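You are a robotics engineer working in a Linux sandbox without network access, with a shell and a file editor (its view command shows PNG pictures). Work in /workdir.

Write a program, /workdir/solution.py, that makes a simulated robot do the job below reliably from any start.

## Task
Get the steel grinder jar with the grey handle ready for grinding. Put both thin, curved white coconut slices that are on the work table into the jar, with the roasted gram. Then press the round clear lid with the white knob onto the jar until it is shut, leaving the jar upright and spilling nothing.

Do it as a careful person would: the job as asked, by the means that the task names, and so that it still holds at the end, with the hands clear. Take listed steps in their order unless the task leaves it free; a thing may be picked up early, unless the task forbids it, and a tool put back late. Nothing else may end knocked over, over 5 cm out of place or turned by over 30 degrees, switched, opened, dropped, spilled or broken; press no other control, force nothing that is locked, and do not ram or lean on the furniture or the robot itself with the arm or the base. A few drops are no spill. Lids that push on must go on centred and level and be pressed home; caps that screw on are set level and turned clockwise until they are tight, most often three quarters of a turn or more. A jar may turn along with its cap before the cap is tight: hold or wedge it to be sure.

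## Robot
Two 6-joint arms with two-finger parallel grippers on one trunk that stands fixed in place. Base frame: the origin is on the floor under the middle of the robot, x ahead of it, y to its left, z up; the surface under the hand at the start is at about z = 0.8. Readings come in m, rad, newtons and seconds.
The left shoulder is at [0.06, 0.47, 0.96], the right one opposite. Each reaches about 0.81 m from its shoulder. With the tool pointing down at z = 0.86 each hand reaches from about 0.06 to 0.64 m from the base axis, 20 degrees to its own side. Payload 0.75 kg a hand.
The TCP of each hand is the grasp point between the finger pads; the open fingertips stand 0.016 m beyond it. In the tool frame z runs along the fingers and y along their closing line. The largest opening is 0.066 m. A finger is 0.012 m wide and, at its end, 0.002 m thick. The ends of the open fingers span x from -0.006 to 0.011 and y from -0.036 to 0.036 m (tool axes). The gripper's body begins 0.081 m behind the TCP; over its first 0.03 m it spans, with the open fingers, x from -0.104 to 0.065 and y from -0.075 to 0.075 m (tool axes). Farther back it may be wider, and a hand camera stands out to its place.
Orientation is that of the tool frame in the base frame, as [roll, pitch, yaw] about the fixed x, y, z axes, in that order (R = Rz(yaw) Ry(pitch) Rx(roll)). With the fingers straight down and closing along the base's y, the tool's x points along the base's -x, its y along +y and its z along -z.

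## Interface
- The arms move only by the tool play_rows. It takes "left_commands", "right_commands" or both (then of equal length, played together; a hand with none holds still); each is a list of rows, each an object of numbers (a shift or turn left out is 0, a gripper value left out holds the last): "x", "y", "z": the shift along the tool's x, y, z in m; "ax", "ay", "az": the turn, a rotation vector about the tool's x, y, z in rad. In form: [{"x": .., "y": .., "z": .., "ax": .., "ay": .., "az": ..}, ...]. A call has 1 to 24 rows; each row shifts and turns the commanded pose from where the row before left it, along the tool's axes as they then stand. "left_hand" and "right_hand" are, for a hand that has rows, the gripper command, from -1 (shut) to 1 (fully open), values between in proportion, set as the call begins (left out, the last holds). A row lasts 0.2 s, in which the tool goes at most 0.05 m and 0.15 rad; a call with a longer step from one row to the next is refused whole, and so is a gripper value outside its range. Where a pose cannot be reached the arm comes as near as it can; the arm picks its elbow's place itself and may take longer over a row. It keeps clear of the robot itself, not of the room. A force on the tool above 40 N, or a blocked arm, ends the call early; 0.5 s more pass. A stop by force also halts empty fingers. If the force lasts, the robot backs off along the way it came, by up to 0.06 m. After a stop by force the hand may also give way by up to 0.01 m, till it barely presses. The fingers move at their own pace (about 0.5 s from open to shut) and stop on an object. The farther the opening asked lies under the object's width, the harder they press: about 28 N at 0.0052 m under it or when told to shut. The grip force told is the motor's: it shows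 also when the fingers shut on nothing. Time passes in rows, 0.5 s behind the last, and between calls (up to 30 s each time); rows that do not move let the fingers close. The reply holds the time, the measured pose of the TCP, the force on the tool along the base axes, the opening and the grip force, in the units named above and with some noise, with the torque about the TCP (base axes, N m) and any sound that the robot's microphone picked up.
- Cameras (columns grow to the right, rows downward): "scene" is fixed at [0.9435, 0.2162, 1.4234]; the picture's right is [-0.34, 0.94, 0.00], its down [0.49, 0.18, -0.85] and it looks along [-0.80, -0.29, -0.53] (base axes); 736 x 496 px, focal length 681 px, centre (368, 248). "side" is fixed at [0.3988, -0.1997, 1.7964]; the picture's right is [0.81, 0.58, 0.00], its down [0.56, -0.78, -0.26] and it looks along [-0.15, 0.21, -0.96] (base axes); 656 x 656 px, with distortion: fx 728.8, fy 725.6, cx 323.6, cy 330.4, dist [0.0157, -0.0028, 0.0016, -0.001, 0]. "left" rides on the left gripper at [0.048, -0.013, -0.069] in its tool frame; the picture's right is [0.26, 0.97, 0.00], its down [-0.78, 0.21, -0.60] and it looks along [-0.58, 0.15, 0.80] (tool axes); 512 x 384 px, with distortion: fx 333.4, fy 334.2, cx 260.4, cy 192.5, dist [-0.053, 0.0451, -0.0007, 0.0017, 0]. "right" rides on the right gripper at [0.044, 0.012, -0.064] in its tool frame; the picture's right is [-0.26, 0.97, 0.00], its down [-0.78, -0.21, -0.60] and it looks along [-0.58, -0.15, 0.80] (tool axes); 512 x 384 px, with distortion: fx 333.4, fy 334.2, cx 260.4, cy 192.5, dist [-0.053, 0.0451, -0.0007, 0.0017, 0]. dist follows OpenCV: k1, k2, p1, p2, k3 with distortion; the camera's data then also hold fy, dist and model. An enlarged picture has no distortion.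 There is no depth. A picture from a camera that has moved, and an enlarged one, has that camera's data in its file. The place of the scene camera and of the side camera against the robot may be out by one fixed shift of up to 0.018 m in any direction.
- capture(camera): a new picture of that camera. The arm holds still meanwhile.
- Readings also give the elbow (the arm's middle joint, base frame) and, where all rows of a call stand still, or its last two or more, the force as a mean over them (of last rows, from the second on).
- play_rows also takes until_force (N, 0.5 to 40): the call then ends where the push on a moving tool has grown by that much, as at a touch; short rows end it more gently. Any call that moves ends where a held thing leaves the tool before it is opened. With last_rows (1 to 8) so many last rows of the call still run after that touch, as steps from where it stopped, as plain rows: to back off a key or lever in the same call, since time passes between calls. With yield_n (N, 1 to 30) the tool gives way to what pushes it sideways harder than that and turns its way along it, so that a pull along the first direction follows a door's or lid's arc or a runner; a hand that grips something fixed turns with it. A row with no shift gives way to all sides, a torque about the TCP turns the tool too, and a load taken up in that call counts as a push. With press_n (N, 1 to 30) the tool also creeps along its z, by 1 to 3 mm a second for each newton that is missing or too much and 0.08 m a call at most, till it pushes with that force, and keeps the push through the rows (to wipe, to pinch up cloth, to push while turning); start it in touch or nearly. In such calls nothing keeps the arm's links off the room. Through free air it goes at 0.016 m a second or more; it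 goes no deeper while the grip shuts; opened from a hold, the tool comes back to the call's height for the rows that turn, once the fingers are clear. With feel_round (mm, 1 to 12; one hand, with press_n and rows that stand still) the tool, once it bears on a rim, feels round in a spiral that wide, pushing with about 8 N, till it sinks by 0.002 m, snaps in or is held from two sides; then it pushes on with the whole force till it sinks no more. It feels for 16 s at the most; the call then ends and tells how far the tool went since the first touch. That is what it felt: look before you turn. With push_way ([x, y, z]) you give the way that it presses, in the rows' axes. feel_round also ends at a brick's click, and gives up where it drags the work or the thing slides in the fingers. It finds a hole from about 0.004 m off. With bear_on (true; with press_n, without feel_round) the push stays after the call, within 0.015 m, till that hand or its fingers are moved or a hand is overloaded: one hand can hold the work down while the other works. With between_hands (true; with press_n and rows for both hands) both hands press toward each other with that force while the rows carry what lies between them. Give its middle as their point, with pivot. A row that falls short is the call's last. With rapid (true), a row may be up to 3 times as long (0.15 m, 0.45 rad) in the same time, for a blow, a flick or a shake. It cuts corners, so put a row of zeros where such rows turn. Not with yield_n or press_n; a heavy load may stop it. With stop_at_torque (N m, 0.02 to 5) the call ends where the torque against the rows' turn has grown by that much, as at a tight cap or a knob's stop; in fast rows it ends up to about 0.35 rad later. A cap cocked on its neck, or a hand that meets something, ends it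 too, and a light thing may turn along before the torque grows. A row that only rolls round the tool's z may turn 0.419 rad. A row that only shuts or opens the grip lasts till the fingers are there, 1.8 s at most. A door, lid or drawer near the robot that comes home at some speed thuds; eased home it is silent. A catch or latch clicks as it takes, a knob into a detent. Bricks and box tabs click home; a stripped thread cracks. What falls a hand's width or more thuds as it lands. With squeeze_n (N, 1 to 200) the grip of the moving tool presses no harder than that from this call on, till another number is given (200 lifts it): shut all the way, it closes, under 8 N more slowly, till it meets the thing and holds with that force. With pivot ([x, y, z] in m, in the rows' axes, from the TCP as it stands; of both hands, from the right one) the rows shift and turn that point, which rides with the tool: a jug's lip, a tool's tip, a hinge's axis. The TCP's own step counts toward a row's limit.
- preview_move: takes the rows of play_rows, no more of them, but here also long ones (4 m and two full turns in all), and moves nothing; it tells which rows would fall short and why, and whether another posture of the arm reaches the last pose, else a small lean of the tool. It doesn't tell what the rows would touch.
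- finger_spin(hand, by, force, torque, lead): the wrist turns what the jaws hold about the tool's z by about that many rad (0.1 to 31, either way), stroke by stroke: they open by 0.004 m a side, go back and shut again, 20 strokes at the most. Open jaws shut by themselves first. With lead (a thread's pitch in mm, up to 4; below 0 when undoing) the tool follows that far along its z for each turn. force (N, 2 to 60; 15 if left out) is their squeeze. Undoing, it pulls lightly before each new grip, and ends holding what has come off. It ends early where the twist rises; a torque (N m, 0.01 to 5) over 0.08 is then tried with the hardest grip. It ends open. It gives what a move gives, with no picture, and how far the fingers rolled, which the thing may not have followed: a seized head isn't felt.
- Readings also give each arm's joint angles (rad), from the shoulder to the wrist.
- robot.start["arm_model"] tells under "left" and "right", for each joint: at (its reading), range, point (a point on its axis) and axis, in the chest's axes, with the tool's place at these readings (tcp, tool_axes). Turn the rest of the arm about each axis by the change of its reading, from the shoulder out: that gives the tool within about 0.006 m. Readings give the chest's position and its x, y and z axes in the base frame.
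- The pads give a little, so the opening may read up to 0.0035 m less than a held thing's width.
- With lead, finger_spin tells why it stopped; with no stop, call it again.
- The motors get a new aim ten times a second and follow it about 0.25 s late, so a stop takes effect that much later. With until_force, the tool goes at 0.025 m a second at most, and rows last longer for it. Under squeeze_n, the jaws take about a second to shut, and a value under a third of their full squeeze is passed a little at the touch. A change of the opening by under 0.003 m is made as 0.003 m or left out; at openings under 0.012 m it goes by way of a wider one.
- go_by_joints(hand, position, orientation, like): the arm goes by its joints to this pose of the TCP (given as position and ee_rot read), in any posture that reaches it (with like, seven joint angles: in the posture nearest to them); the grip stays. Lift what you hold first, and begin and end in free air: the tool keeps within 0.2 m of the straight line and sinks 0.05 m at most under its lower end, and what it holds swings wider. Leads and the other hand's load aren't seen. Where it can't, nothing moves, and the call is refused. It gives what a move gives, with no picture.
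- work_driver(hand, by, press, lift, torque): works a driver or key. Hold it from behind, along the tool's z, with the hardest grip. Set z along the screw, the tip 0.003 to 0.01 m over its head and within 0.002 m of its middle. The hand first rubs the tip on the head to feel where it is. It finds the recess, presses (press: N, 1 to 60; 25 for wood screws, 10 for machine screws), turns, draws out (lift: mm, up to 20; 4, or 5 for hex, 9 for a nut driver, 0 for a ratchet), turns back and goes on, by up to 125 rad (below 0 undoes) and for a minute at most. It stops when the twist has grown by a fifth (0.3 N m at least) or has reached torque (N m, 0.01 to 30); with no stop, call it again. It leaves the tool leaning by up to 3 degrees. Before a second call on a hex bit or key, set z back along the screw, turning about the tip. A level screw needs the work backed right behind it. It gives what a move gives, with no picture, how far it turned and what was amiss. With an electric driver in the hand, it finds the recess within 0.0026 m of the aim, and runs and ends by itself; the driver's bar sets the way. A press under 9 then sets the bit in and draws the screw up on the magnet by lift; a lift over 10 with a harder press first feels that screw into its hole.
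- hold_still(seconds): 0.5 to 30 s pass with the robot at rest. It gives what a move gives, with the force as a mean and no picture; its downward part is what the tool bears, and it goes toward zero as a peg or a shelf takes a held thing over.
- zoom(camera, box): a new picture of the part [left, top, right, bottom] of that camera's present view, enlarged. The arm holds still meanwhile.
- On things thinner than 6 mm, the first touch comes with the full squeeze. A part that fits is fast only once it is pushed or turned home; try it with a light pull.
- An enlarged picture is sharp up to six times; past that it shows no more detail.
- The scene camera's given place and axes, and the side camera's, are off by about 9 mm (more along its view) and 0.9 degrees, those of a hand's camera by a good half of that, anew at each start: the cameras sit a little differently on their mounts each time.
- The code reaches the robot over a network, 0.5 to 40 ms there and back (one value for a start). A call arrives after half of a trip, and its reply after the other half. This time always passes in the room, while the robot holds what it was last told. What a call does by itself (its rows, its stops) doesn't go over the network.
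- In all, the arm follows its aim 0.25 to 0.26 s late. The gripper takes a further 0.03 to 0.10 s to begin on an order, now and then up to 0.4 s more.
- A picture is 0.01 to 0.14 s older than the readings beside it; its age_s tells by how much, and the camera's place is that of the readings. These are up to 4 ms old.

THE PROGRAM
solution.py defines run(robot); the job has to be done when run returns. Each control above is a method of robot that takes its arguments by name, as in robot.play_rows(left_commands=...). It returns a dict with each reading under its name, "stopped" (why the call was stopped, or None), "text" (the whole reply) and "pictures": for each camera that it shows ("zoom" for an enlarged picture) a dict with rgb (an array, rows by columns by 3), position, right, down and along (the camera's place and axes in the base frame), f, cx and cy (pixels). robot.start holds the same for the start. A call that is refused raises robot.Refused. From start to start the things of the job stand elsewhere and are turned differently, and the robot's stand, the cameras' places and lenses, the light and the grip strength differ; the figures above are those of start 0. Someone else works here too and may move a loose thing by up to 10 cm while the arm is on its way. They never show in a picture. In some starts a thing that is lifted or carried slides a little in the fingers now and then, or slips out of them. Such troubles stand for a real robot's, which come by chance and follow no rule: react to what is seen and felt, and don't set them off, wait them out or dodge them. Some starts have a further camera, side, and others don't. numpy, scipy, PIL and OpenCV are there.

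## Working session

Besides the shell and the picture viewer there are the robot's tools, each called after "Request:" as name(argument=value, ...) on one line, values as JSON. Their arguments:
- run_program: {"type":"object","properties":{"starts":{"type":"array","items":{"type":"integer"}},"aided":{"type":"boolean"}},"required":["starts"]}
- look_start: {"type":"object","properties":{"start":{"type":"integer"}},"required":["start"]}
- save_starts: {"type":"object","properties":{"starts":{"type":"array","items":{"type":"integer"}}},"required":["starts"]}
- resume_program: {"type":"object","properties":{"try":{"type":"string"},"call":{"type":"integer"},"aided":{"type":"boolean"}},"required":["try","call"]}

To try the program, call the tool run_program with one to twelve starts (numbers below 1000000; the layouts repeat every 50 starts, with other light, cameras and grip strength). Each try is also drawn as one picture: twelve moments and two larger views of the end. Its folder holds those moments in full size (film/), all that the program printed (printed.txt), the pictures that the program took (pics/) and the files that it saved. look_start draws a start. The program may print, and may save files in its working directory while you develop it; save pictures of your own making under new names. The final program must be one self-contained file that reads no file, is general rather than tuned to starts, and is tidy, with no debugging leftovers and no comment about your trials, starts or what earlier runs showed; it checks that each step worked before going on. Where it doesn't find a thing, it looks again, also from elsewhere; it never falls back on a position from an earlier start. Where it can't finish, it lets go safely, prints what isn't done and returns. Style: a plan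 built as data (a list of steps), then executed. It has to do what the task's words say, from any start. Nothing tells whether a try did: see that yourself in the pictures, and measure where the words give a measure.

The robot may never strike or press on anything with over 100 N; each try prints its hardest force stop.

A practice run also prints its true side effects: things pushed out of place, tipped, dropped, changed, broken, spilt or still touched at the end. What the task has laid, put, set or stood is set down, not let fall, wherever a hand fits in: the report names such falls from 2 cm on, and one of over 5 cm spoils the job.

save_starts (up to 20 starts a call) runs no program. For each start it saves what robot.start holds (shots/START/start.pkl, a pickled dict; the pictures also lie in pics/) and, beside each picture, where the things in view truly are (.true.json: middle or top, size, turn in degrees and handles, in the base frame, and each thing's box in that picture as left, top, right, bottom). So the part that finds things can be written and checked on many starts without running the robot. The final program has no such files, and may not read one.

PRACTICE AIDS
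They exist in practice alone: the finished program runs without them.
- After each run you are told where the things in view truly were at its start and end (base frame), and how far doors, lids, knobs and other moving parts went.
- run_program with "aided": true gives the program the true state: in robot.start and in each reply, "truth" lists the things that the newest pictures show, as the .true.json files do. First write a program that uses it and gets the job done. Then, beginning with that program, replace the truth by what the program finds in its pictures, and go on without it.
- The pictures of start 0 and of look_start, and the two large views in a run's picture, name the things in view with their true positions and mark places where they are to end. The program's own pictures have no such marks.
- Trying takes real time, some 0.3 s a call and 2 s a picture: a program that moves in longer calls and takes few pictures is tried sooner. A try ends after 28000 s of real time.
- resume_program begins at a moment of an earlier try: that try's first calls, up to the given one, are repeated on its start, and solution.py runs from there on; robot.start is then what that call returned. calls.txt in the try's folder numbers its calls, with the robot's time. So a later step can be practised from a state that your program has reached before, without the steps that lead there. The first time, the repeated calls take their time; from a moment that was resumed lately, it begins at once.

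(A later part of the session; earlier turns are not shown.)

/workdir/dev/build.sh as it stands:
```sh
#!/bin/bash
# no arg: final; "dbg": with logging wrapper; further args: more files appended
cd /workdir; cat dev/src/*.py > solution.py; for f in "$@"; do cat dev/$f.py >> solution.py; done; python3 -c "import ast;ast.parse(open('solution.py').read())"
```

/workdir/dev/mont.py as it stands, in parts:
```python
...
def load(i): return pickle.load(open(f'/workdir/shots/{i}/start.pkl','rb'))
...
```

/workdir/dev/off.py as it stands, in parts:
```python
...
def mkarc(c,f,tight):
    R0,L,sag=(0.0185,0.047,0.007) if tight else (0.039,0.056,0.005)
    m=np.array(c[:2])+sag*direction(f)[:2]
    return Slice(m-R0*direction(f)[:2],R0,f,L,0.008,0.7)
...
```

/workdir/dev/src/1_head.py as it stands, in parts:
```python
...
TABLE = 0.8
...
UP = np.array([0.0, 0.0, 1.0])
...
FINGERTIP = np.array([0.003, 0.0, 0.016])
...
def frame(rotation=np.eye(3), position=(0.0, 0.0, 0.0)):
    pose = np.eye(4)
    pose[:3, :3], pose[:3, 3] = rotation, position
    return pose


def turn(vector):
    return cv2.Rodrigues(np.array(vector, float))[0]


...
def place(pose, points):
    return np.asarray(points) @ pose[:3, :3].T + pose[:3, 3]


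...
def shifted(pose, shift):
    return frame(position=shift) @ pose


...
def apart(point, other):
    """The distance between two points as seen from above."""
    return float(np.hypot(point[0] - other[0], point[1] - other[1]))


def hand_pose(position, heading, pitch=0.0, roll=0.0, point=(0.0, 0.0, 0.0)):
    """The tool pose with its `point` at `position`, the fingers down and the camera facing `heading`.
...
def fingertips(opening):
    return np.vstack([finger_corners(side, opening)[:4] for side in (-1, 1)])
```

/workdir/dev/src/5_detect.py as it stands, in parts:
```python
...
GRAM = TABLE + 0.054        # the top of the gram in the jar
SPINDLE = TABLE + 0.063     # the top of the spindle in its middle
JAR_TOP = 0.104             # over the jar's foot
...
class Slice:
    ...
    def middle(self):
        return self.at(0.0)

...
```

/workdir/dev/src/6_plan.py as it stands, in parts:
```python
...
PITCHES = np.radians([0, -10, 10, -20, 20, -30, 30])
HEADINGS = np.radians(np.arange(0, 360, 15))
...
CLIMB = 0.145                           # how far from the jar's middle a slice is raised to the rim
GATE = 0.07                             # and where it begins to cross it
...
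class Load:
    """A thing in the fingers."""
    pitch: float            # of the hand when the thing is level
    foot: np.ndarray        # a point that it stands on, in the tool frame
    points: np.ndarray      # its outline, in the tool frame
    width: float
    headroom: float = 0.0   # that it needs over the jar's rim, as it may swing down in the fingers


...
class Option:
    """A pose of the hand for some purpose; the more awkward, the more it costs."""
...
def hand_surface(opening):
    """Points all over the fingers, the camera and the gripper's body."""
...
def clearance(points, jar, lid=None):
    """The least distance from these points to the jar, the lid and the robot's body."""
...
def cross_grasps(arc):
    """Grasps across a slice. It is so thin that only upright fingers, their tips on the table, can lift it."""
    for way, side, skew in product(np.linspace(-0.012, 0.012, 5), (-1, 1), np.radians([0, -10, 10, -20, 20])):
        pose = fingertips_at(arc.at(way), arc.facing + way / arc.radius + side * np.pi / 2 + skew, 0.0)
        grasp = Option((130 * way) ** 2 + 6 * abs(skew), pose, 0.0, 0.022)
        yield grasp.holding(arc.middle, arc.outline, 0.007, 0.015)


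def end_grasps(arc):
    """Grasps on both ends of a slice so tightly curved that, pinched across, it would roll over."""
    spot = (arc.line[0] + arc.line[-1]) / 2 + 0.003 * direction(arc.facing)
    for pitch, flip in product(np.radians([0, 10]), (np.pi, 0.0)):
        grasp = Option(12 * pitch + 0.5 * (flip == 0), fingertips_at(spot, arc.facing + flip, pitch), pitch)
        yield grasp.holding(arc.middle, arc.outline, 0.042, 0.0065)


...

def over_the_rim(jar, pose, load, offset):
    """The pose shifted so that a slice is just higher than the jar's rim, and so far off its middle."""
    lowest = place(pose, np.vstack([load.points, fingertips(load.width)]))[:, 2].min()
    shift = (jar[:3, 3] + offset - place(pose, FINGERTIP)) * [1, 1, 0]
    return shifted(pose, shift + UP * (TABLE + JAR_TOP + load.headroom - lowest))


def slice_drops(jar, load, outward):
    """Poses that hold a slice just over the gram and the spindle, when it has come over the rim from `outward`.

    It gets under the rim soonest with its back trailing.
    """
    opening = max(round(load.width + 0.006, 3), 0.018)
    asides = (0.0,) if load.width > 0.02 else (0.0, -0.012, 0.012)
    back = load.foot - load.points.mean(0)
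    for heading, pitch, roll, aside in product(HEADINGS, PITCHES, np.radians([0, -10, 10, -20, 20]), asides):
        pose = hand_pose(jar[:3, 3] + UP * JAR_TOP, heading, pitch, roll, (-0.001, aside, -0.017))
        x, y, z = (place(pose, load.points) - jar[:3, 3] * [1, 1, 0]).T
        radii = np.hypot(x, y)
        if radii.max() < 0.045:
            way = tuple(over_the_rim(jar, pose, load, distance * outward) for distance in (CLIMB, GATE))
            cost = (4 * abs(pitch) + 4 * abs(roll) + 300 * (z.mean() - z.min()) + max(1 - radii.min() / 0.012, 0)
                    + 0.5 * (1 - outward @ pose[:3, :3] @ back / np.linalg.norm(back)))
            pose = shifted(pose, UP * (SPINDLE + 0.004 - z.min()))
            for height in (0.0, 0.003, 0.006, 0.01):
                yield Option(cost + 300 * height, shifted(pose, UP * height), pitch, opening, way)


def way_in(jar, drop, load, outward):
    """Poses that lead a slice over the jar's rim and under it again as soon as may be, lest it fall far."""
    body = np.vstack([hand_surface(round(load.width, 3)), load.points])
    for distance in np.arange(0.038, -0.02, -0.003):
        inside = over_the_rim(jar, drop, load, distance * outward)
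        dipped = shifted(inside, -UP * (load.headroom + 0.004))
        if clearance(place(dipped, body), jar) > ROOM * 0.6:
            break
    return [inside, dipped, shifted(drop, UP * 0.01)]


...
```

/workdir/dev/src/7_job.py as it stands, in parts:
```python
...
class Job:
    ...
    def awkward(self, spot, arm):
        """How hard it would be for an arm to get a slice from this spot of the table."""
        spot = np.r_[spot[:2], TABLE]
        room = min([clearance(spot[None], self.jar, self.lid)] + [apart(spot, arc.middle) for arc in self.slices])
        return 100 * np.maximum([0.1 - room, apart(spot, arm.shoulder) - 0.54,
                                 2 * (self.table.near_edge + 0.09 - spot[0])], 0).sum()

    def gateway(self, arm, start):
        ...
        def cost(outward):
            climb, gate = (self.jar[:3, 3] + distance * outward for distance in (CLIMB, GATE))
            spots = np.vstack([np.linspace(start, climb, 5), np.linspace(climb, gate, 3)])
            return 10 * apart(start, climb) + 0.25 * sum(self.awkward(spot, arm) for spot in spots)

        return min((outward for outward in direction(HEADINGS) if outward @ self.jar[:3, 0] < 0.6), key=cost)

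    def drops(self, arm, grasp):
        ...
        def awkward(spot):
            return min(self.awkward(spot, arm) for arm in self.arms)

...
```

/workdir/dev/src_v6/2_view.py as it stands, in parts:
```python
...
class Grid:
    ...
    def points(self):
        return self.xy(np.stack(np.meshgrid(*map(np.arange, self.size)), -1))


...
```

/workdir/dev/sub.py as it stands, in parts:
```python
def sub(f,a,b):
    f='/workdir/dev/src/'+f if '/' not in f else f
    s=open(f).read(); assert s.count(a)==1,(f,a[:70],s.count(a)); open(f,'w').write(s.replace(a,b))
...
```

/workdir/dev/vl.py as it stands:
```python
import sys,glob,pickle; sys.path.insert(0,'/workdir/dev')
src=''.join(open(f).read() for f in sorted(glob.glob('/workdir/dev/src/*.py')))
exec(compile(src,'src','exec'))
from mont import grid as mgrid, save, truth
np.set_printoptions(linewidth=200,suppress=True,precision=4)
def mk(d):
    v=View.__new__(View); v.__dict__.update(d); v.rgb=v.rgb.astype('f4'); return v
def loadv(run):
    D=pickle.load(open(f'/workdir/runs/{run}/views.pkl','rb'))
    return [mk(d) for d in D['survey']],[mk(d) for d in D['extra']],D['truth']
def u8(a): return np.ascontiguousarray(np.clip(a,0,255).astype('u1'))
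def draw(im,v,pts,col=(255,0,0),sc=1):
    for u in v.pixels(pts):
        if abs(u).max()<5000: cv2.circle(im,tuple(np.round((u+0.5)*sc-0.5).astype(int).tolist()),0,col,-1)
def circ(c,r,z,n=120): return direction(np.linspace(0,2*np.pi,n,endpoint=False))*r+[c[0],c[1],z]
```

```bash
cd /workdir; cat > /tmp/dh.py <<'E'
exec(open("dev/off.py").read().split("\ndef work")[0])
jar=frame(turn(UP*np.pi/2),[0.4,0,TABLE])
for tight in (True,False):
    arc=mkarc([0.3,0],0.0,tight)
    G=list(end_grasps(arc))[:2] if tight else [g for g in cross_grasps(arc) if g.cost<0.01][:1]
    for g in G:
      ld=g.load; opening=max(round(ld.width+0.006,3),0.018)
      for room in (0.006,0.004):
        out=[]
        for pitch,roll in ((0,0),(10,0),(20,0),(30,0),(-20,0),(-30,0),(0,20),(0,30),(20,20)):
            if tight and roll: continue
            best=(1,)
            for dx in np.arange(-0.03,0.031,0.004):
              for dy in (np.arange(-0.028,0.029,0.004) if not tight else (0,)):
                pose=hand_pose([0.4+dx,dy,0.9],0.0,np.radians(pitch),np.radians(roll),FINGERTIP)
                P=place(pose,ld.points); r=np.hypot(P[:,0]-0.4,P[:,1])
                if r.max()>0.045: continue
                dz=max((np.where(r<0.016,SPINDLE+0.003,GRAM+0.004)-P[:,2]).max(),SPINDLE+0.003-place(pose,fingertips(opening))[:,2].min())
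                S=place(pose,hand_surface(opening))
                for k in range(40):
                    if clearance(S+UP*(dz+k*0.001),jar)>room: break
                h=P[:,2].mean()+dz+k*0.001+0.003-0.8585
                best=min(best,(round(h,4),round(dx,3),round(dy,3),k))
            out.append('p%d r%d h%.0f dx%.0f dy%.0f k%d'%(pitch,roll,best[0]*1e3,best[1]*1e3,best[2]*1e3,best[3]))
        print('T' if tight else 'G',round(g.cost,1),room,' | '.join(out))
E
OMP_NUM_THREADS=1 python3 /tmp/dh.py; for s in 5 9 19 27 1; do grep -B22 -A12 "laid" runs/047_start$s/log.txt | grep "laid\|truth coco\|lowered" | cut -c1-110; echo; done
```

```text
T 0.0 0.006 p0 r0 h14 dx-6 dy0 k3 | p10 r0 h13 dx-2 dy0 k1 | p20 r0 h17 dx6 dy0 k3 | p30 r0 h21 dx10 dy0 k6 | p-20 r0 h23 dx-14 dy0 k9 | p-30 r0 h30 dx-22 dy0 k15
T 0.0 0.004 p0 r0 h10 dx-10 dy0 k0 | p10 r0 h12 dx-6 dy0 k1 | p20 r0 h14 dx6 dy0 k0 | p30 r0 h15 dx18 dy0 k0 | p-20 r0 h17 dx-22 dy0 k3 | p-30 r0 h25 dx-30 dy0 k10
T 0.5 0.006 p0 r0 h14 dx-6 dy0 k3 | p10 r0 h15 dx-2 dy0 k3 | p20 r0 h20 dx6 dy0 k6 | p30 r0 h25 dx10 dy0 k10 | p-20 r0 h20 dx-14 dy0 k6 | p-30 r0 h25 dx-22 dy0 k10
T 0.5 0.004 p0 r0 h10 dx-10 dy0 k0 | p10 r0 h12 dx2 dy0 k0 | p20 r0 h14 dx10 dy0 k0 | p30 r0 h19 dx18 dy0 k4 | p-20 r0 h14 dx-22 dy0 k0 | p-30 r0 h20 dx-26 dy0 k5
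G 0.0 0.006 p0 r0 h10 dx-14 dy-8 k0 | p10 r0 h11 dx-14 dy0 k0 | p20 r0 h14 dx-6 dy0 k0 | p30 r0 h19 dx-2 dy0 k1 | p-20 r0 h17 dx-2 dy0 k1 | p-30 r0 h25 dx-18 dy-8 k0 | p0 r20 h13 dx-10 dy24 k0 | p0 r30 h14 dx-6 dy28 k0 | p20 r20 h15 dx2 dy24 k0
G 0.0 0.004 p0 r0 h10 dx-14 dy-8 k0 | p10 r0 h11 dx-14 dy-4 k0 | p20 r0 h12 dx-10 dy0 k0 | p30 r0 h18 dx-2 dy0 k0 | p-20 r0 h16 dx-2 dy-4 k0 | p-30 r0 h23 dx-14 dy-8 k0 | p0 r20 h13 dx-10 dy24 k0 | p0 r30 h14 dx-10 dy28 k0 | p20 r20 h15 dx-2 dy28 k0
 170.6 #74       truth coconut slice0.043 [0.362 0.026 0.919] 38 164.0
 171.6 #75       truth coconut slice0.043 [0.361 0.025 0.918] 38 164.0
 173.3 #76       truth coconut slice0.043 [0.362 0.043 0.923] 38 163.0
 175.1 #77       truth coconut slice0.043 [0.362 0.067 0.921] 38 164.0
 176.2 #78       truth coconut slice0.043 [0.361 0.069 0.913] 38 164.0
 178.3 #79       truth coconut slice0.043 [0.368 0.106 0.889] 38 164.0
 179.5 #80       truth coconut slice0.043 [0.368 0.108 0.886] 38 163.0
 180.6 #81       truth coconut slice0.043 [0.366 0.108 0.883] 38 163.0
 180.6 #81 lowered [-1.4  0.6  0.5  3.5  0.5 -3.2]
 183.0 #82       truth coconut slice0.043 [0.378 0.116 0.859] 175 147.0
 185.3 #83       truth coconut slice0.043 [0.378 0.116 0.859] 174 147.0
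 187.5 #84 laid [ 3.8  6.6 95.6] cost 9.2
 260.5 #126       truth coconut slice0.052 [0.364 0.025 0.936] 42 -106.0
 262.0 #127       truth coconut slice0.052 [0.363 0.043 0.935] 41 -105.0
 263.8 #128       truth coconut slice0.052 [0.363 0.075 0.936] 41 -105.0
 265.3 #129       truth coconut slice0.052 [0.364 0.076 0.919] 42 -105.0
 267.5 #130       truth coconut slice0.052 [0.383 0.101 0.891] 42 -106.0
 268.4 #131       truth coconut slice0.052 [0.384 0.103 0.886] 41 -106.0
 269.8 #132       truth coconut slice0.052 [0.383 0.103 0.886] 42 -106.0
 270.7 #133       truth coconut slice0.052 [0.383 0.102 0.883] 42 -106.0
 270.7 #133 lowered [-0.1  0.4 -0.6  0.3  1.7  1. ]
 272.4 #134       truth coconut slice0.052 [0.383 0.102 0.861] 22 -103.0
 272.4 #134       truth coconut slice0.043 [0.378 0.116 0.858] 175 147.0
 274.4 #135       truth coconut slice0.052 [0.383 0.102 0.861] 23 -104.0
 276.5 #136 laid [15.9  3.6 94.8] cost 8.3
 288.6 #141       truth coconut slice0.052 [0.383 0.102 0.861] 22 -104.0

 163.8 #73       truth coconut slice0.043 [0.375 0.011 0.915] 36 165.0
 164.7 #74       truth coconut slice0.043 [0.376 0.013 0.916] 37 166.0
 166.5 #75       truth coconut slice0.043 [0.373 0.029 0.918] 36 165.0
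 168.2 #76       truth coconut slice0.043 [0.377 0.054 0.916] 36 165.0
 169.3 #77       truth coconut slice0.043 [0.378 0.056 0.909] 38 165.0
 171.7 #78       truth coconut slice0.043 [0.381 0.09  0.886] 36 166.0
 172.8 #79       truth coconut slice0.043 [0.383 0.095 0.884] 37 165.0
 173.9 #80       truth coconut slice0.043 [0.382 0.094 0.878] 37 165.0
 173.9 #80 lowered [ 0.2  0.7 -0.1  4.  -2.7 -1.1]
 175.9 #81       truth coconut slice0.043 [0.373 0.081 0.859] 40 172.0
 178.2 #82       truth coconut slice0.043 [0.373 0.081 0.858] 37 173.0
 180.4 #83       truth coconut slice0.043 [0.373 0.081 0.858] 34 173.0
 180.4 #83 laid [ 3.8  6.6 95.4] cost 8.8
 183.3 #84       truth coconut slice0.043 [0.373 0.081 0.858] 32 174.0
 242.3 #123       truth coconut slice0.052 [0.377 0.018 0.937] 28 32.0
 242.3 #123       truth coconut slice0.043 [0.373 0.081 0.858] 25 174.0
 243.2 #124       truth coconut slice0.052 [0.376 0.019 0.937] 28 31.0
 244.8 #125       truth coconut slice0.052 [0.377 0.037 0.935] 28 32.0
 246.5 #126       truth coconut slice0.052 [0.377 0.061 0.937] 28 32.0
 248.0 #127       truth coconut slice0.052 [0.377 0.063 0.921] 29 32.0
 250.7 #128       truth coconut slice0.052 [0.373 0.108 0.889] 28 32.0
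 250.7 #128       truth coconut slice0.043 [0.373 0.081 0.858] 26 174.0
 251.9 #129       truth coconut slice0.052 [0.372 0.11  0.883] 27 32.0
 251.9 #129 lowered [-1.5 -0.4 -0.4 -9.   1.8 -1.2]
 254.4 #130       truth coconut slice0.052 [0.375 0.118 0.86 ] 14 23.0
 254.4 #130       truth coconut slice0.043 [0.374 0.081 0.858] 25 174.0
 256.8 #131       truth coconut slice0.043 [0.374 0.081 0.858] 24 174.0
 258.9 #132 laid [-4.8 15.6 94.8] cost 7.5
 271.6 #137       truth coconut slice0.052 [0.375 0.118 0.86 ] 15 23.0

 169.3 #72       truth coconut slice0.043 [0.345 0.027 0.918] 37 150.0
 170.2 #73       truth coconut slice0.043 [0.343 0.031 0.919] 37 150.0
 171.6 #74       truth coconut slice0.043 [0.347 0.048 0.919] 37 150.0
 173.1 #75       truth coconut slice0.043 [0.354 0.069 0.919] 37 150.0
 174.5 #76       truth coconut slice0.043 [0.355 0.072 0.912] 38 150.0
 176.6 #77       truth coconut slice0.043 [0.37  0.105 0.888] 37 150.0
 177.8 #78       truth coconut slice0.043 [0.37  0.11  0.885] 38 150.0
 178.9 #79       truth coconut slice0.043 [0.369 0.106 0.879] 37 150.0
 178.9 #79 lowered [-1.6 -0.6 -2.8 -3.2  6.6  0.8]
 180.9 #80       truth coconut slice0.043 [0.376 0.111 0.86 ] 105 129.0
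 183.3 #81       truth coconut slice0.043 [0.377 0.112 0.859] 114 126.0
 185.4 #82       truth coconut slice0.043 [0.378 0.113 0.858] 132 120.0
 185.4 #82 laid [ 5.4  5.4 95.5] cost 10.4
 189.0 #83       truth coconut slice0.043 [0.378 0.113 0.858] 167 113.0
 190.8 #84       truth coconut slice0.043 [0.378 0.113 0.858] 169 113.0
 252.6 #125       truth coconut slice0.052 [0.342 0.034 0.937] 23 71.0
 252.6 #125       truth coconut slice0.043 [0.378 0.113 0.858] 170 112.0
 254.3 #126       truth coconut slice0.052 [0.346 0.049 0.94 ] 23 71.0
 256.1 #127       truth coconut slice0.052 [0.354 0.079 0.938] 23 71.0
 257.4 #128       truth coconut slice0.052 [0.354 0.081 0.921] 23 71.0
 259.6 #129       truth coconut slice0.052 [0.376 0.109 0.894] 23 71.0
 260.8 #130       truth coconut slice0.052 [0.379 0.109 0.887] 23 71.0
 260.8 #130 lowered [ 0.  -0.   0.9 -3.8  2.9 -0. ]
 262.9 #131       truth coconut slice0.052 [0.376 0.112 0.86 ] 62 69.0
 262.9 #131       truth coconut slice0.043 [0.379 0.113 0.858] 176 109.0
 265.3 #132       truth coconut slice0.052 [0.376 0.112 0.86 ] 61 69.0
 265.3 #132       truth coconut slice0.043 [0.379 0.113 0.858] 175 109.0
 267.2 #133       truth coconut slice0.052 [0.376 0.112 0.86 ] 60 69.0
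 267.2 #133 laid [15.9  3.6 97.1] cost 8.5
 279.3 #138       truth coconut slice0.052 [0.376 0.112 0.86 ] 59 68.0

 154.8 #67       truth coconut slice0.043 [ 0.392 -0.05   0.916] 27 165.0
 155.7 #68       truth coconut slice0.043 [ 0.394 -0.049  0.918] 27 165.0
 157.0 #69       truth coconut slice0.043 [ 0.409 -0.042  0.917] 27 165.0
 158.6 #70       truth coconut slice0.043 [ 0.428 -0.029  0.917] 27 165.0
 159.7 #71       truth coconut slice0.043 [ 0.43  -0.028  0.909] 28 166.0
 161.7 #72       truth coconut slice0.043 [ 0.457 -0.009  0.884] 27 165.0
 162.8 #73       truth coconut slice0.043 [ 0.458 -0.009  0.879] 27 165.0
 164.1 #74       truth coconut slice0.043 [ 0.458 -0.009  0.875] 27 165.0
 164.1 #74 lowered [ 0.4 -0.  -1.3 -0.1 -0.5 -5.3]
 165.9 #75       truth coconut slice0.043 [ 0.45  -0.034  0.86 ] 16 156.0
 169.6 #77 laid [ 2.4  4.2 90.7] cost 6.3
 176.7 #79       truth coconut slice0.043 [ 0.45  -0.034  0.86 ] 15 157.0
 226.5 #113       truth coconut slice0.052 [ 0.404 -0.037  0.927] 27 128.0
 228.2 #114       truth coconut slice0.052 [ 0.428 -0.026  0.926] 27 128.0
 229.8 #115       truth coconut slice0.052 [ 0.43  -0.025  0.909] 28 128.0
 232.3 #116       truth coconut slice0.052 [ 0.467 -0.001  0.881] 27 128.0
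 232.3 #116       truth coconut slice0.043 [ 0.45  -0.034  0.86 ] 15 157.0
 233.4 #117       truth coconut slice0.052 [ 0.468 -0.001  0.876] 27 128.0
 233.4 #117       truth coconut slice0.043 [ 0.45  -0.034  0.86 ] 16 157.0
 235.0 #118       truth coconut slice0.052 [0.47  0.001 0.871] 28 128.0
 235.0 #118       truth coconut slice0.043 [ 0.45  -0.034  0.86 ] 15 157.0
 235.0 #118 lowered [ 1.6  0.5 -2.8  7.1 -7.   0.6]
 236.7 #119       truth coconut slice0.052 [0.473 0.001 0.861] 10 131.0
 238.4 #120       truth coconut slice0.052 [0.473 0.001 0.861] 9 131.0
 240.4 #121       truth coconut slice0.043 [ 0.45  -0.034  0.86 ] 16 157.0
 240.4 #121 laid [12.8 11.4 86.4] cost 3.6

 329.5 #151       truth coconut slice0.043 [0.346 0.021 0.915] 23 -25.0
 330.4 #152       truth coconut slice0.043 [0.346 0.023 0.918] 22 -25.0
 331.8 #153       truth coconut slice0.043 [0.352 0.038 0.917] 23 -25.0
 333.5 #154       truth coconut slice0.043 [0.36  0.068 0.918] 23 -25.0
 334.6 #155       truth coconut slice0.043 [0.358 0.069 0.908] 23 -25.0
 336.5 #156       truth coconut slice0.043 [0.372 0.097 0.89 ] 23 -25.0
 337.7 #157       truth coconut slice0.043 [0.373 0.1   0.886] 23 -25.0
 339.0 #158       truth coconut slice0.043 [0.375 0.1   0.885] 23 -25.0
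 339.9 #159       truth coconut slice0.043 [0.374 0.098 0.881] 23 -25.0
 339.9 #159 lowered [ 0.3 -0.9 -2.6 -1.3 -0.6 -0.1]
 341.6 #160       truth coconut slice0.043 [0.374 0.104 0.86 ] 12 -41.0
 345.7 #162 laid [ 5.4  5.4 94.4] cost 9.8
 414.8 #205       truth coconut slice0.052 [0.364 0.031 0.932] 32 -170.0
 416.5 #206       truth coconut slice0.052 [0.366 0.059 0.935] 32 -169.0
 418.1 #207       truth coconut slice0.052 [0.366 0.06  0.917] 32 -170.0
 420.8 #208       truth coconut slice0.052 [0.358 0.105 0.888] 31 -169.0
 420.8 #208       truth coconut slice0.043 [0.374 0.104 0.859] 10 -41.0
 421.9 #209       truth coconut slice0.052 [0.359 0.108 0.884] 31 -169.0
 423.2 #210       truth coconut slice0.052 [0.362 0.11  0.883] 32 -170.0
 424.2 #211       truth coconut slice0.052 [0.357 0.104 0.876] 31 -169.0
 424.2 #211 lowered [ -2.   -1.9  -5.6 -13.1   7.6   3.7]
 425.9 #212       truth coconut slice0.052 [0.355 0.102 0.86 ] 37 -166.0
 425.9 #212       truth coconut slice0.043 [0.374 0.104 0.859] 9 -42.0
 427.8 #213       truth coconut slice0.052 [0.356 0.101 0.859] 38 -169.0
 429.8 #214       truth coconut slice0.052 [0.356 0.101 0.859] 37 -169.0
 429.8 #214 laid [-4.2 17.  93.4] cost 7.8
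 443.3 #219       truth coconut slice0.043 [0.375 0.104 0.859] 9 -43.0
```

```bash
cd /workdir; python3 - <<'E'
import sys; sys.path.insert(0,'dev')
from sub import *
f='dev/src/6_plan.py'
s=open(f).read()
a=s.index('def over_the_rim('); b=s.index('def way_in(')
s=s[:a]+'''def over_the_rim(jar, pose, load, offset):
    """The pose shifted so that a slice is just higher than the jar's rim, and so far off its middle."""
    lowest = min(place(pose, load.points)[:, 2].min() - 0.0065,
                 place(pose, fingertips(load.width))[:, 2].min() - load.headroom)
    shift = (jar[:3, 3] + offset - place(pose, FINGERTIP)) * [1, 1, 0]
    return shifted(pose, shift + UP * (TABLE + JAR_TOP - lowest))


def slice_drops(jar, load, outward):
    """Poses that hold a slice just over the gram, when it has come over the rim from `outward`.

    The fingertips stay over the spindle's top. The slice gets under the rim soonest with its back trailing.
    """
    opening = max(round(load.width + 0.006, 3), 0.018)
    asides, rolls = ((0.0,), (0,)) if load.width > 0.02 else ((0.0, -0.012, 0.012), (0, -10, 10, -20, 20))
    back, tips = load.foot - load.points.mean(0), fingertips(opening)
    for heading, pitch, roll, ahead, aside in product(HEADINGS, PITCHES, np.radians(rolls), (-0.001, 0.007), asides):
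        pose = hand_pose(jar[:3, 3] + UP * JAR_TOP, heading, pitch, roll, (ahead, aside, -0.017))
        x, y, z = (place(pose, load.points) - jar[:3, 3] * [1, 1, 0]).T
        radii = np.hypot(x, y)
        if radii.max() < 0.045:
            way = tuple(over_the_rim(jar, pose, load, distance * outward) for distance in (CLIMB, GATE))
            floor = np.where(radii < 0.016, SPINDLE + 0.004, GRAM + 0.006)
            lift = max((floor - z).max(), SPINDLE + 0.004 - place(pose, tips)[:, 2].min())
            cost = (3 * abs(pitch) + 3 * abs(roll) + max(1 - radii.min() / 0.012, 0)
                    + 0.5 * (1 - outward @ pose[:3, :3] @ back / np.linalg.norm(back)))
            for height in lift + np.array([0.0, 0.002, 0.005, 0.01]):
                fall = z.mean() + height - GRAM
                yield Option(cost + 400 * (fall - 0.013), shifted(pose, UP * height), pitch, opening, way)


'''+s[b:]
open(f,'w').write(s)
sub(f,"    headroom: float = 0.0   # that it needs over the jar's rim, as it may swing down in the fingers","    headroom: float = 0.0   # of the fingertips over the jar's rim, as it may swing down between them")
sub('dev/src/7_job.py','''            spots = np.vstack([np.linspace(start, climb, 5), np.linspace(climb, gate, 3)])
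            return 10 * apart(start, climb) + 0.25 * sum(self.awkward(spot, arm) for spot in spots)
''','''            spots = np.vstack([np.linspace(start, climb, 5), np.linspace(climb, gate, 3)])
            nearest = min(apart(spot, self.jar[:3, 3]) for spot in np.linspace(start, climb, 20))
            return (10 * apart(start, climb) + 0.25 * sum(self.awkward(spot, arm) for spot in spots)
                    + 300 * max(0.09 - nearest, 0))
''')
E
OMP_NUM_THREADS=1 python3 dev/off.py
```

```text
0 jar [0.32 0.03] h-168 e0.215 | Gr p0>p0 r10 h13 in17 az-59 d139 low c2 | Tr p0>p0 r0 h12 in23 az-75 d82 low c4 3s
1 jar [0.36 0.09] h9 e0.215 | PUSH r p10 r0 [  8. -29.] > Gr p0>p20 r-20 h16 in20 az-90 d45 low c7 | Tr p0>p30 r0 h26 in26 az-105 d51 low c11 5s
2 jar [0.36 0.  ] h-2 e0.215 | Gr p0>p0 r10 h13 in17 az-59 d29 low c2 | PUSH r p0 r20 [ 78. -45.] > Tr p0>p10 r0 h13 in20 az-90 d29 low c5 5s
3 jar [0.32 0.04] h2 e0.265 | Gr p0>p10 r0 h14 in38 az-59 d43 low c2 | Tr p0>p10 r0 h13 in23 az-59 d71 low c5 3s
4 jar [0.27 0.01] h-2 e0.215 | PUSH r p-20 r0 [-64. -64.] > Gr p0>p0 r0 h12 in20 az-59 d69 low c1 | Tr p0>p0 r0 h12 in26 az-59 d92 low c3 5s
5 jar [0.36 0.1 ] h0 e0.265 | Gr p0>p30 r10 h18 in29 az-90 d119 low c7 | Tr p0>p30 r0 h26 in23 az-90 d134 low c11 3s
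6 jar [0.36 0.05] h0 e0.265 | Gr p0>p0 r20 h14 in20 az-75 d51 low c3 | Tr p0>p20 r0 h17 in20 az-75 d113 low c7 3s
7 missing
8 jar [ 0.33 -0.01] h4 e0.265 | Gr p0>p0 r0 h12 in35 az-59 d34 low c1 | Tr p0>p0 r0 h12 in23 az-59 d111 low c3 3s
9 jar [0.38 0.09] h-3 e0.265 | Gr p0>p20 r20 h16 in26 az-90 d116 low c8 | Tr p0>p30 r0 h18 in29 az-90 d144 low c8 2s
10 jar [0.31 0.05] h0 e0.215 | Gr p0>p0 r-10 h14 in26 az-59 d147 low c3 | Tr p10>p10 r0 h12 in23 az-59 d23 low c5 3s
11 jar [0.28 0.04] h2 e0.215 | Gr p0>p0 r10 h14 in35 az-59 d112 low c2 | Tr p10>p10 r0 h12 in23 az-59 d11 low c4 3s
12 jar [0.44 0.07] h14 e0.215 | Gr p0>p30 r10 h18 in26 az-105 d112 low c8 | Tr p0>p30 r0 h26 in32 az-120 d66 low c12 2s
13 jar [0.32 0.03] h-3 e0.215 | Gr p0>p0 r10 h13 in20 az-75 d96 low c2 | Tr p0>p10 r0 h13 in23 az-59 d58 low c5 3s
14 jar [ 0.43 -0.02] h-52 e0.215 | Gr p0>p20 r10 h12 in26 az-120 d111 low c2 | Tr p0>p10 r0 h13 in26 az-120 d96 low c5 2s
15 missing
16 jar [0.28 0.05] h-86 e0.215 | PUSH r p-20 r0 [-23. -87.] > Gr p0>p0 r10 h13 in17 az-30 d150 low c2 | Tr p0>p10 r0 h13 in23 az-30 d231 HIGH c5 5s
17 jar [0.29 0.05] h1 e0.215 | PUSH r p30 r0 [-42. -42.] > Gr p0>p0 r10 h13 in17 az-59 d73 low c2 | Tr p0>p10 r0 h13 in23 az-59 d132 low c5 6s
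18 jar [0.33 0.05] h-2 e0.215 | Gr p0>p0 r20 h14 in17 az-90 d131 low c3 | Tr p0>p10 r0 h13 in26 az-90 d49 low c5 3s
19 jar [0.36 0.1 ] h-177 e0.215 | Gr p0>p30 r-10 h24 in23 az-105 d119 low c9 | Tr p0>p30 r0 h26 in23 az-105 d84 low c12 3s
20 jar [0.39 0.03] h5 e0.215 | PUSH r p20 r0 [-26. -15.] > Gr p0>p0 r20 h14 in20 az-75 d102 low c3 | Tr p0>p20 r0 h15 in29 az-90 d158 low c6 5s
21 jar [0.41 0.11] h-1 e0.215 | Gr p0>p30 r-20 h26 in23 az-105 d53 low c14 | r HANDOVER [0.28 0.02] > Tl p0>p0 r0 h12 in26 az-135 d32 low c3 3s
22 jar [0.34 0.06] h1 e0.215 | Gr p0>p0 r20 h17 in35 az-90 d139 low c4 | PUSH r p10 r0 [ 52. -30.] > Tr p0>p20 r0 h15 in29 az-75 d29 low c6 5s
23 jar [0.27 0.09] h-102 e0.215 | Gl p0>p0 r0 h12 in38 az0 d16 low c1 | Tl p0>p0 r0 h12 in23 az0 d91 low c4 3s
24 jar [ 0.3  -0.04] h91 e0.215 | Gr p0>p0 r0 h12 in29 az-30 d75 low c1 | PUSH r p20 r0 [ 30. -52.] > Tr p0>p0 r0 h12 in26 az-75 d37 low c3 5s
25 jar [0.38 0.09] h-163 e0.215 | PUSH r p20 r0 [-30. -52.] > Gr p0>p30 r-10 h18 in23 az-105 d173 low c8 | Tl p10>p20 r0 h13 in23 az-105 d138 HIGH c6 4s
26 jar [0.31 0.1 ] h0 e0.215 | Gr p0>p10 r20 h15 in26 az-75 d69 low c5 | Tr p0>p20 r0 h20 in23 az-90 d137 low c9 3s
27 jar [ 0.46 -0.01] h-88 e0.215 | Gr p0>p0 r-20 h14 in26 az-150 d169 low c4 | Tr p0>p20 r0 h15 in32 az-150 d187 low c6 3s
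28 jar [0.29 0.06] h-2 e0.215 | Gr p0>p10 r0 h14 in38 az-59 d17 low c2 | PUSH r p-30 r0 [ 52. -30.] > Tr p0>p10 r0 h13 in23 az-75 d24 low c5 5s
29 jar [0.31 0.1 ] h0 e0.215 | Gr p0>p10 r20 h13 in29 az-75 d45 low c5 | Tr p0>p30 r0 h18 in29 az-75 d98 low c8 2s
```

```bash
cd /workdir; dev/build.sh dbg
```

```text
(no output)
```

Request:
run_program(starts=[25,21,2,16,24,28,4], aided=true)

```text
start 25: the program ran to its end; ended at 1196 s after 570 calls; force stops 0; side effects: none; picture: runs/049_start25/film.png
truly, at the start (base frame, m): coconut slice middle [0.523, -0.091, 0.803], turned -23.0 degrees; grinder jar middle [0.362, 0.084, 0.856], turned 16.0 degrees; coconut slice middle [0.228, 0.011, 0.803], turned 110.0 degrees; lid latch middle [0.292, 0.064, 0.904], slid to 0.0 (shut 0.0, open 0.009); grinder jar lid middle [0.39, 0.25, 0.823], turned -90.0 degrees; jar spindle middle [0.384, 0.091, 0.831], turned to -0.0 degrees (shut 0.0, open 360.0); tablespoon middle [0.621, -0.095, 0.809], turned -101.0 degrees
truly, at the end (base frame, m): coconut slice middle [0.402, 0.099, 0.859], turned 114.0 degrees; grinder jar middle [0.363, 0.085, 0.856], turned 17.0 degrees; coconut slice middle [0.396, 0.118, 0.856], turned 153.0 degrees; dough ball middle [0.549, -0.436, 0.816]; dough ball middle [0.555, -0.36, 0.816]; steel bowl middle [0.565, 0.6, 0.828], turned -90.0 degrees; small steel plate middle [0.575, -0.4, 0.809], turned -90.0 degrees; dough ball middle [0.614, -0.401, 0.817]
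truly, parts that move: lid latch slides from 0 (shut) to 9 (open) mm: 0 at the start, 0 to 0 on the way, 0 at the end; jar spindle turns from 0 (shut) to 360 (open) degrees: -0 at the start, -0 to -0 on the way, -0 at the end; kitchen scale tare button slides from 0 (shut) to 2 (open) mm: -0 at the start, -0 to -0 on the way, -0 at the end; pulse button slides from 0 (shut) to 4 (open) mm: -0 at the start, -0 to -0 on the way, -0 at the end
put the first slice into the jar: the right arm was stopped in row 4 (right hand): the held thing left the tool; the commanded pose is now the measured one
put the second slice into the jar: the right arm was stopped in row 13 (right hand): the held thing left the tool; the commanded pose is now the measured one
Done: both slices are in the jar and its lid is shut.

start 21: the program ran to its end; ended at 516 s after 276 calls; force stops 0; side effects: none; picture: runs/049_start21/film.png
truly, at the start (base frame, m): coconut slice middle [0.413, -0.071, 0.803], turned 100.0 degrees; grinder jar middle [0.434, 0.107, 0.856], turned 179.0 degrees; coconut slice middle [0.316, -0.138, 0.803], turned -31.0 degrees; grinder jar lid middle [0.39, 0.25, 0.823], turned -90.0 degrees; lid latch middle [0.507, 0.105, 0.904], slid to 0.0 (shut 0.0, open 0.009); jar spindle middle [0.411, 0.108, 0.831], turned to -0.0 degrees (shut 0.0, open 360.0); tablespoon middle [0.621, -0.095, 0.809], turned -101.0 degrees
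truly, at the end (base frame, m): coconut slice middle [0.413, 0.124, 0.861], turned -172.0 degrees; grinder jar middle [0.432, 0.107, 0.856], turned 180.0 degrees; coconut slice middle [0.382, 0.096, 0.858], turned 96.0 degrees; dough ball middle [0.549, -0.436, 0.816]; dough ball middle [0.555, -0.36, 0.816]; small steel plate middle [0.575, -0.4, 0.809], turned -90.0 degrees
truly, parts that move: lid latch slides from 0 (shut) to 9 (open) mm: 0 at the start, 0 to 0 on the way, 0 at the end; jar spindle turns from 0 (shut) to 360 (open) degrees: -0 at the start, -0 to -0 on the way, -0 at the end
Done: both slices are in the jar and its lid is shut.

start 2: the program ran to its end; ended at 653 s after 325 calls; force stops 0; side effects: coconut slice was let fall 4 cm into its place; picture: runs/049_start2/film.png
truly, at the start (base frame, m): coconut slice middle [0.428, -0.155, 0.803], turned -58.0 degrees; grinder jar middle [0.387, 0.001, 0.856], turned 178.0 degrees; coconut slice middle [0.305, -0.11, 0.803], turned -114.0 degrees; lid latch middle [0.46, -0.002, 0.904], slid to 0.0 (shut 0.0, open 0.009); jar spindle middle [0.364, 0.002, 0.831], turned to -0.0 degrees (shut 0.0, open 360.0); grinder jar lid middle [0.39, 0.15, 0.823], turned -90.0 degrees
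truly, at the end (base frame, m): coconut slice middle [0.371, -0.015, 0.859], turned -18.0 degrees; grinder jar middle [0.386, 0.002, 0.856], turned 178.0 degrees; coconut slice middle [0.376, 0.004, 0.86], turned -31.0 degrees; dough ball middle [0.549, -0.536, 0.816]; dough ball middle [0.555, -0.46, 0.816]; small steel plate middle [0.575, -0.5, 0.809], turned -90.0 degrees; dough ball middle [0.614, -0.501, 0.817]
truly, parts that move: lid latch slides from 0 (shut) to 9 (open) mm: 0 at the start, 0 to 0 on the way, 0 at the end; jar spindle turns from 0 (shut) to 360 (open) degrees: -0 at the start, -0 to -0 on the way, 0 at the end
put the first slice into the jar: the right arm was stopped in row 5 (right hand): the held thing left the tool; the commanded pose is now the measured one
Done: both slices are in the jar and its lid is shut.

start 16: the program ran to its end; ended at 522 s after 280 calls; force stops 0; side effects: none; picture: runs/049_start16/film.png
truly, at the start (base frame, m): coconut slice middle [0.51, -0.063, 0.803], turned 2.0 degrees; grinder jar middle [0.282, 0.031, 0.856], turned 94.0 degrees; coconut slice middle [0.251, -0.197, 0.803], turned -10.0 degrees; lid latch middle [0.287, -0.042, 0.904], slid to 0.0 (shut 0.0, open 0.009); jar spindle middle [0.281, 0.054, 0.831], turned to -0.0 degrees (shut 0.0, open 360.0); grinder jar lid middle [0.39, 0.2, 0.823], turned -90.0 degrees
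truly, at the end (base frame, m): coconut slice middle [0.294, 0.049, 0.861], turned 90.0 degrees; grinder jar middle [0.282, 0.033, 0.856], turned 94.0 degrees; coconut slice middle [0.291, 0.066, 0.859], turned -20.0 degrees; dough ball middle [0.549, -0.486, 0.816]; steel bowl middle [0.565, 0.55, 0.828], turned -90.0 degrees; dough ball middle [0.555, -0.41, 0.816]; kitchen scale tare button middle [0.517, 0.706, 0.819], slid to -0.0 (shut 0.0, open 0.002); small steel plate middle [0.575, -0.45, 0.809], turned -90.0 degrees; dough ball middle [0.614, -0.451, 0.817]
truly, parts that move: lid latch slides from 0 (shut) to 9 (open) mm: 0 at the start, 0 to 0 on the way, 0 at the end; jar spindle turns from 0 (shut) to 360 (open) degrees: -0 at the start, -0 to -0 on the way, 0 at the end; speed dial turns from 0 (shut) to 135 (open) degrees: 0 at the start, 0 to 0 on the way, 0 at the end; kitchen scale tare button slides from 0 (shut) to 2 (open) mm: -0 at the start, -0 to -0 on the way, -0 at the end
Done: both slices are in the jar and its lid is shut.

start 24: the program ran to its end; ended at 513 s after 274 calls; force stops 0; side effects: none; picture: runs/049_start24/film.png
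truly, at the start (base frame, m): coconut slice middle [0.49, -0.144, 0.803], turned -47.0 degrees; grinder jar middle [0.296, -0.022, 0.856], turned -88.0 degrees; coconut slice middle [0.27, -0.151, 0.803], turned -134.0 degrees; lid latch middle [0.294, 0.051, 0.904], slid to 0.0 (shut 0.0, open 0.009); jar spindle middle [0.297, -0.045, 0.831], turned to -0.0 degrees (shut 0.0, open 360.0); grinder jar lid middle [0.39, 0.15, 0.823], turned -90.0 degrees; tablespoon middle [0.621, -0.195, 0.809], turned -101.0 degrees
truly, at the end (base frame, m): coconut slice middle [0.305, -0.058, 0.861], turned 49.0 degrees; grinder jar middle [0.296, -0.022, 0.856], turned -88.0 degrees; coconut slice middle [0.313, -0.068, 0.859], turned -161.0 degrees; dough ball middle [0.549, -0.536, 0.816]; kitchen scale tare button middle [0.517, 0.655, 0.819], slid to -0.0 (shut 0.0, open 0.002); steel bowl middle [0.565, 0.5, 0.828], turned -90.0 degrees; dough ball middle [0.555, -0.46, 0.816]; small steel plate middle [0.575, -0.5, 0.809], turned -90.0 degrees
truly, parts that move: lid latch slides from 0 (shut) to 9 (open) mm: 0 at the start, 0 to 0 on the way, 0 at the end; jar spindle turns from 0 (shut) to 360 (open) degrees: -0 at the start, -0 to -0 on the way, -0 at the end; kitchen scale tare button slides from 0 (shut) to 2 (open) mm: -0 at the start, -0 to -0 on the way, -0 at the end; speed dial turns from 0 (shut) to 135 (open) degrees: 0 at the start, 0 to 0 on the way, 0 at the end; pulse button slides from 0 (shut) to 4 (open) mm: -0 at the start, -0 to -0 on the way, -0 at the end
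Done: both slices are in the jar and its lid is shut.

start 28: the program ran to its end; ended at 492 s after 264 calls; force stops 0; side effects: none; picture: runs/049_start28/film.png
truly, at the start (base frame, m): coconut slice middle [0.377, -0.058, 0.803], turned 86.0 degrees; grinder jar middle [0.31, 0.056, 0.856], turned 177.0 degrees; coconut slice middle [0.282, -0.077, 0.803], turned 88.0 degrees; lid latch middle [0.383, 0.052, 0.904], slid to 0.0 (shut 0.0, open 0.009); jar spindle middle [0.287, 0.057, 0.831], turned to -0.0 degrees (shut 0.0, open 360.0); grinder jar lid middle [0.39, 0.2, 0.823], turned -90.0 degrees
truly, at the end (base frame, m): coconut slice middle [0.295, 0.07, 0.85], turned 120.0 degrees; grinder jar middle [0.309, 0.057, 0.856], turned 177.0 degrees; coconut slice middle [0.263, 0.043, 0.849], turned 150.0 degrees; dough ball middle [0.549, -0.486, 0.816]; steel bowl middle [0.565, 0.55, 0.828], turned -90.0 degrees; dough ball middle [0.555, -0.41, 0.816]; kitchen scale tare button middle [0.517, 0.706, 0.819], slid to -0.0 (shut 0.0, open 0.002); small steel plate middle [0.575, -0.45, 0.809], turned -90.0 degrees; dough ball middle [0.614, -0.451, 0.817]
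truly, parts that move: lid latch slides from 0 (shut) to 9 (open) mm: 0 at the start, 0 to 0 on the way, 0 at the end; jar spindle turns from 0 (shut) to 360 (open) degrees: -0 at the start, -0 to -0 on the way, -0 at the end; pulse button slides from 0 (shut) to 4 (open) mm: -0 at the start, -0 to -0 on the way, -0 at the end; speed dial turns from 0 (shut) to 135 (open) degrees: 0 at the start, 0 to 0 on the way, 0 at the end; kitchen scale tare button slides from 0 (shut) to 2 (open) mm: -0 at the start, -0 to -0 on the way, -0 at the end
Done: both slices are in the jar and its lid is shut.

start 4: the program ran to its end; ended at 510 s after 274 calls; force stops 0; side effects: none; picture: runs/049_start4/film.png
truly, at the start (base frame, m): coconut slice middle [0.469, -0.041, 0.803], turned -49.0 degrees; grinder jar middle [0.291, 0.013, 0.856], turned 177.0 degrees; coconut slice middle [0.25, -0.143, 0.803], turned -125.0 degrees; lid latch middle [0.364, 0.009, 0.904], slid to 0.0 (shut 0.0, open 0.009); jar spindle middle [0.268, 0.014, 0.831], turned to -0.0 degrees (shut 0.0, open 360.0); grinder jar lid middle [0.39, 0.2, 0.823], turned -90.0 degrees
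truly, at the end (base frame, m): coconut slice middle [0.261, 0.009, 0.861], turned -30.0 degrees; grinder jar middle [0.291, 0.012, 0.856], turned 178.0 degrees; coconut slice middle [0.28, -0.007, 0.86], turned -86.0 degrees; dough ball middle [0.549, -0.486, 0.816]; dough ball middle [0.555, -0.41, 0.816]; small steel plate middle [0.575, -0.45, 0.809], turned -90.0 degrees; dough ball middle [0.614, -0.451, 0.817]
truly, parts that move: lid latch slides from 0 (shut) to 9 (open) mm: 0 at the start, 0 to 0 on the way, 0 at the end; jar spindle turns from 0 (shut) to 360 (open) degrees: -0 at the start, -0 to 0.1 on the way, 0.1 at the end; speed dial turns from 0 (shut) to 135 (open) degrees: 0 at the start, 0 to 0 on the way, 0 at the end; pulse button slides from 0 (shut) to 4 (open) mm: -0 at the start, -0 to -0 on the way, -0 at the end
Done: both slices are in the jar and its lid is shut.
```

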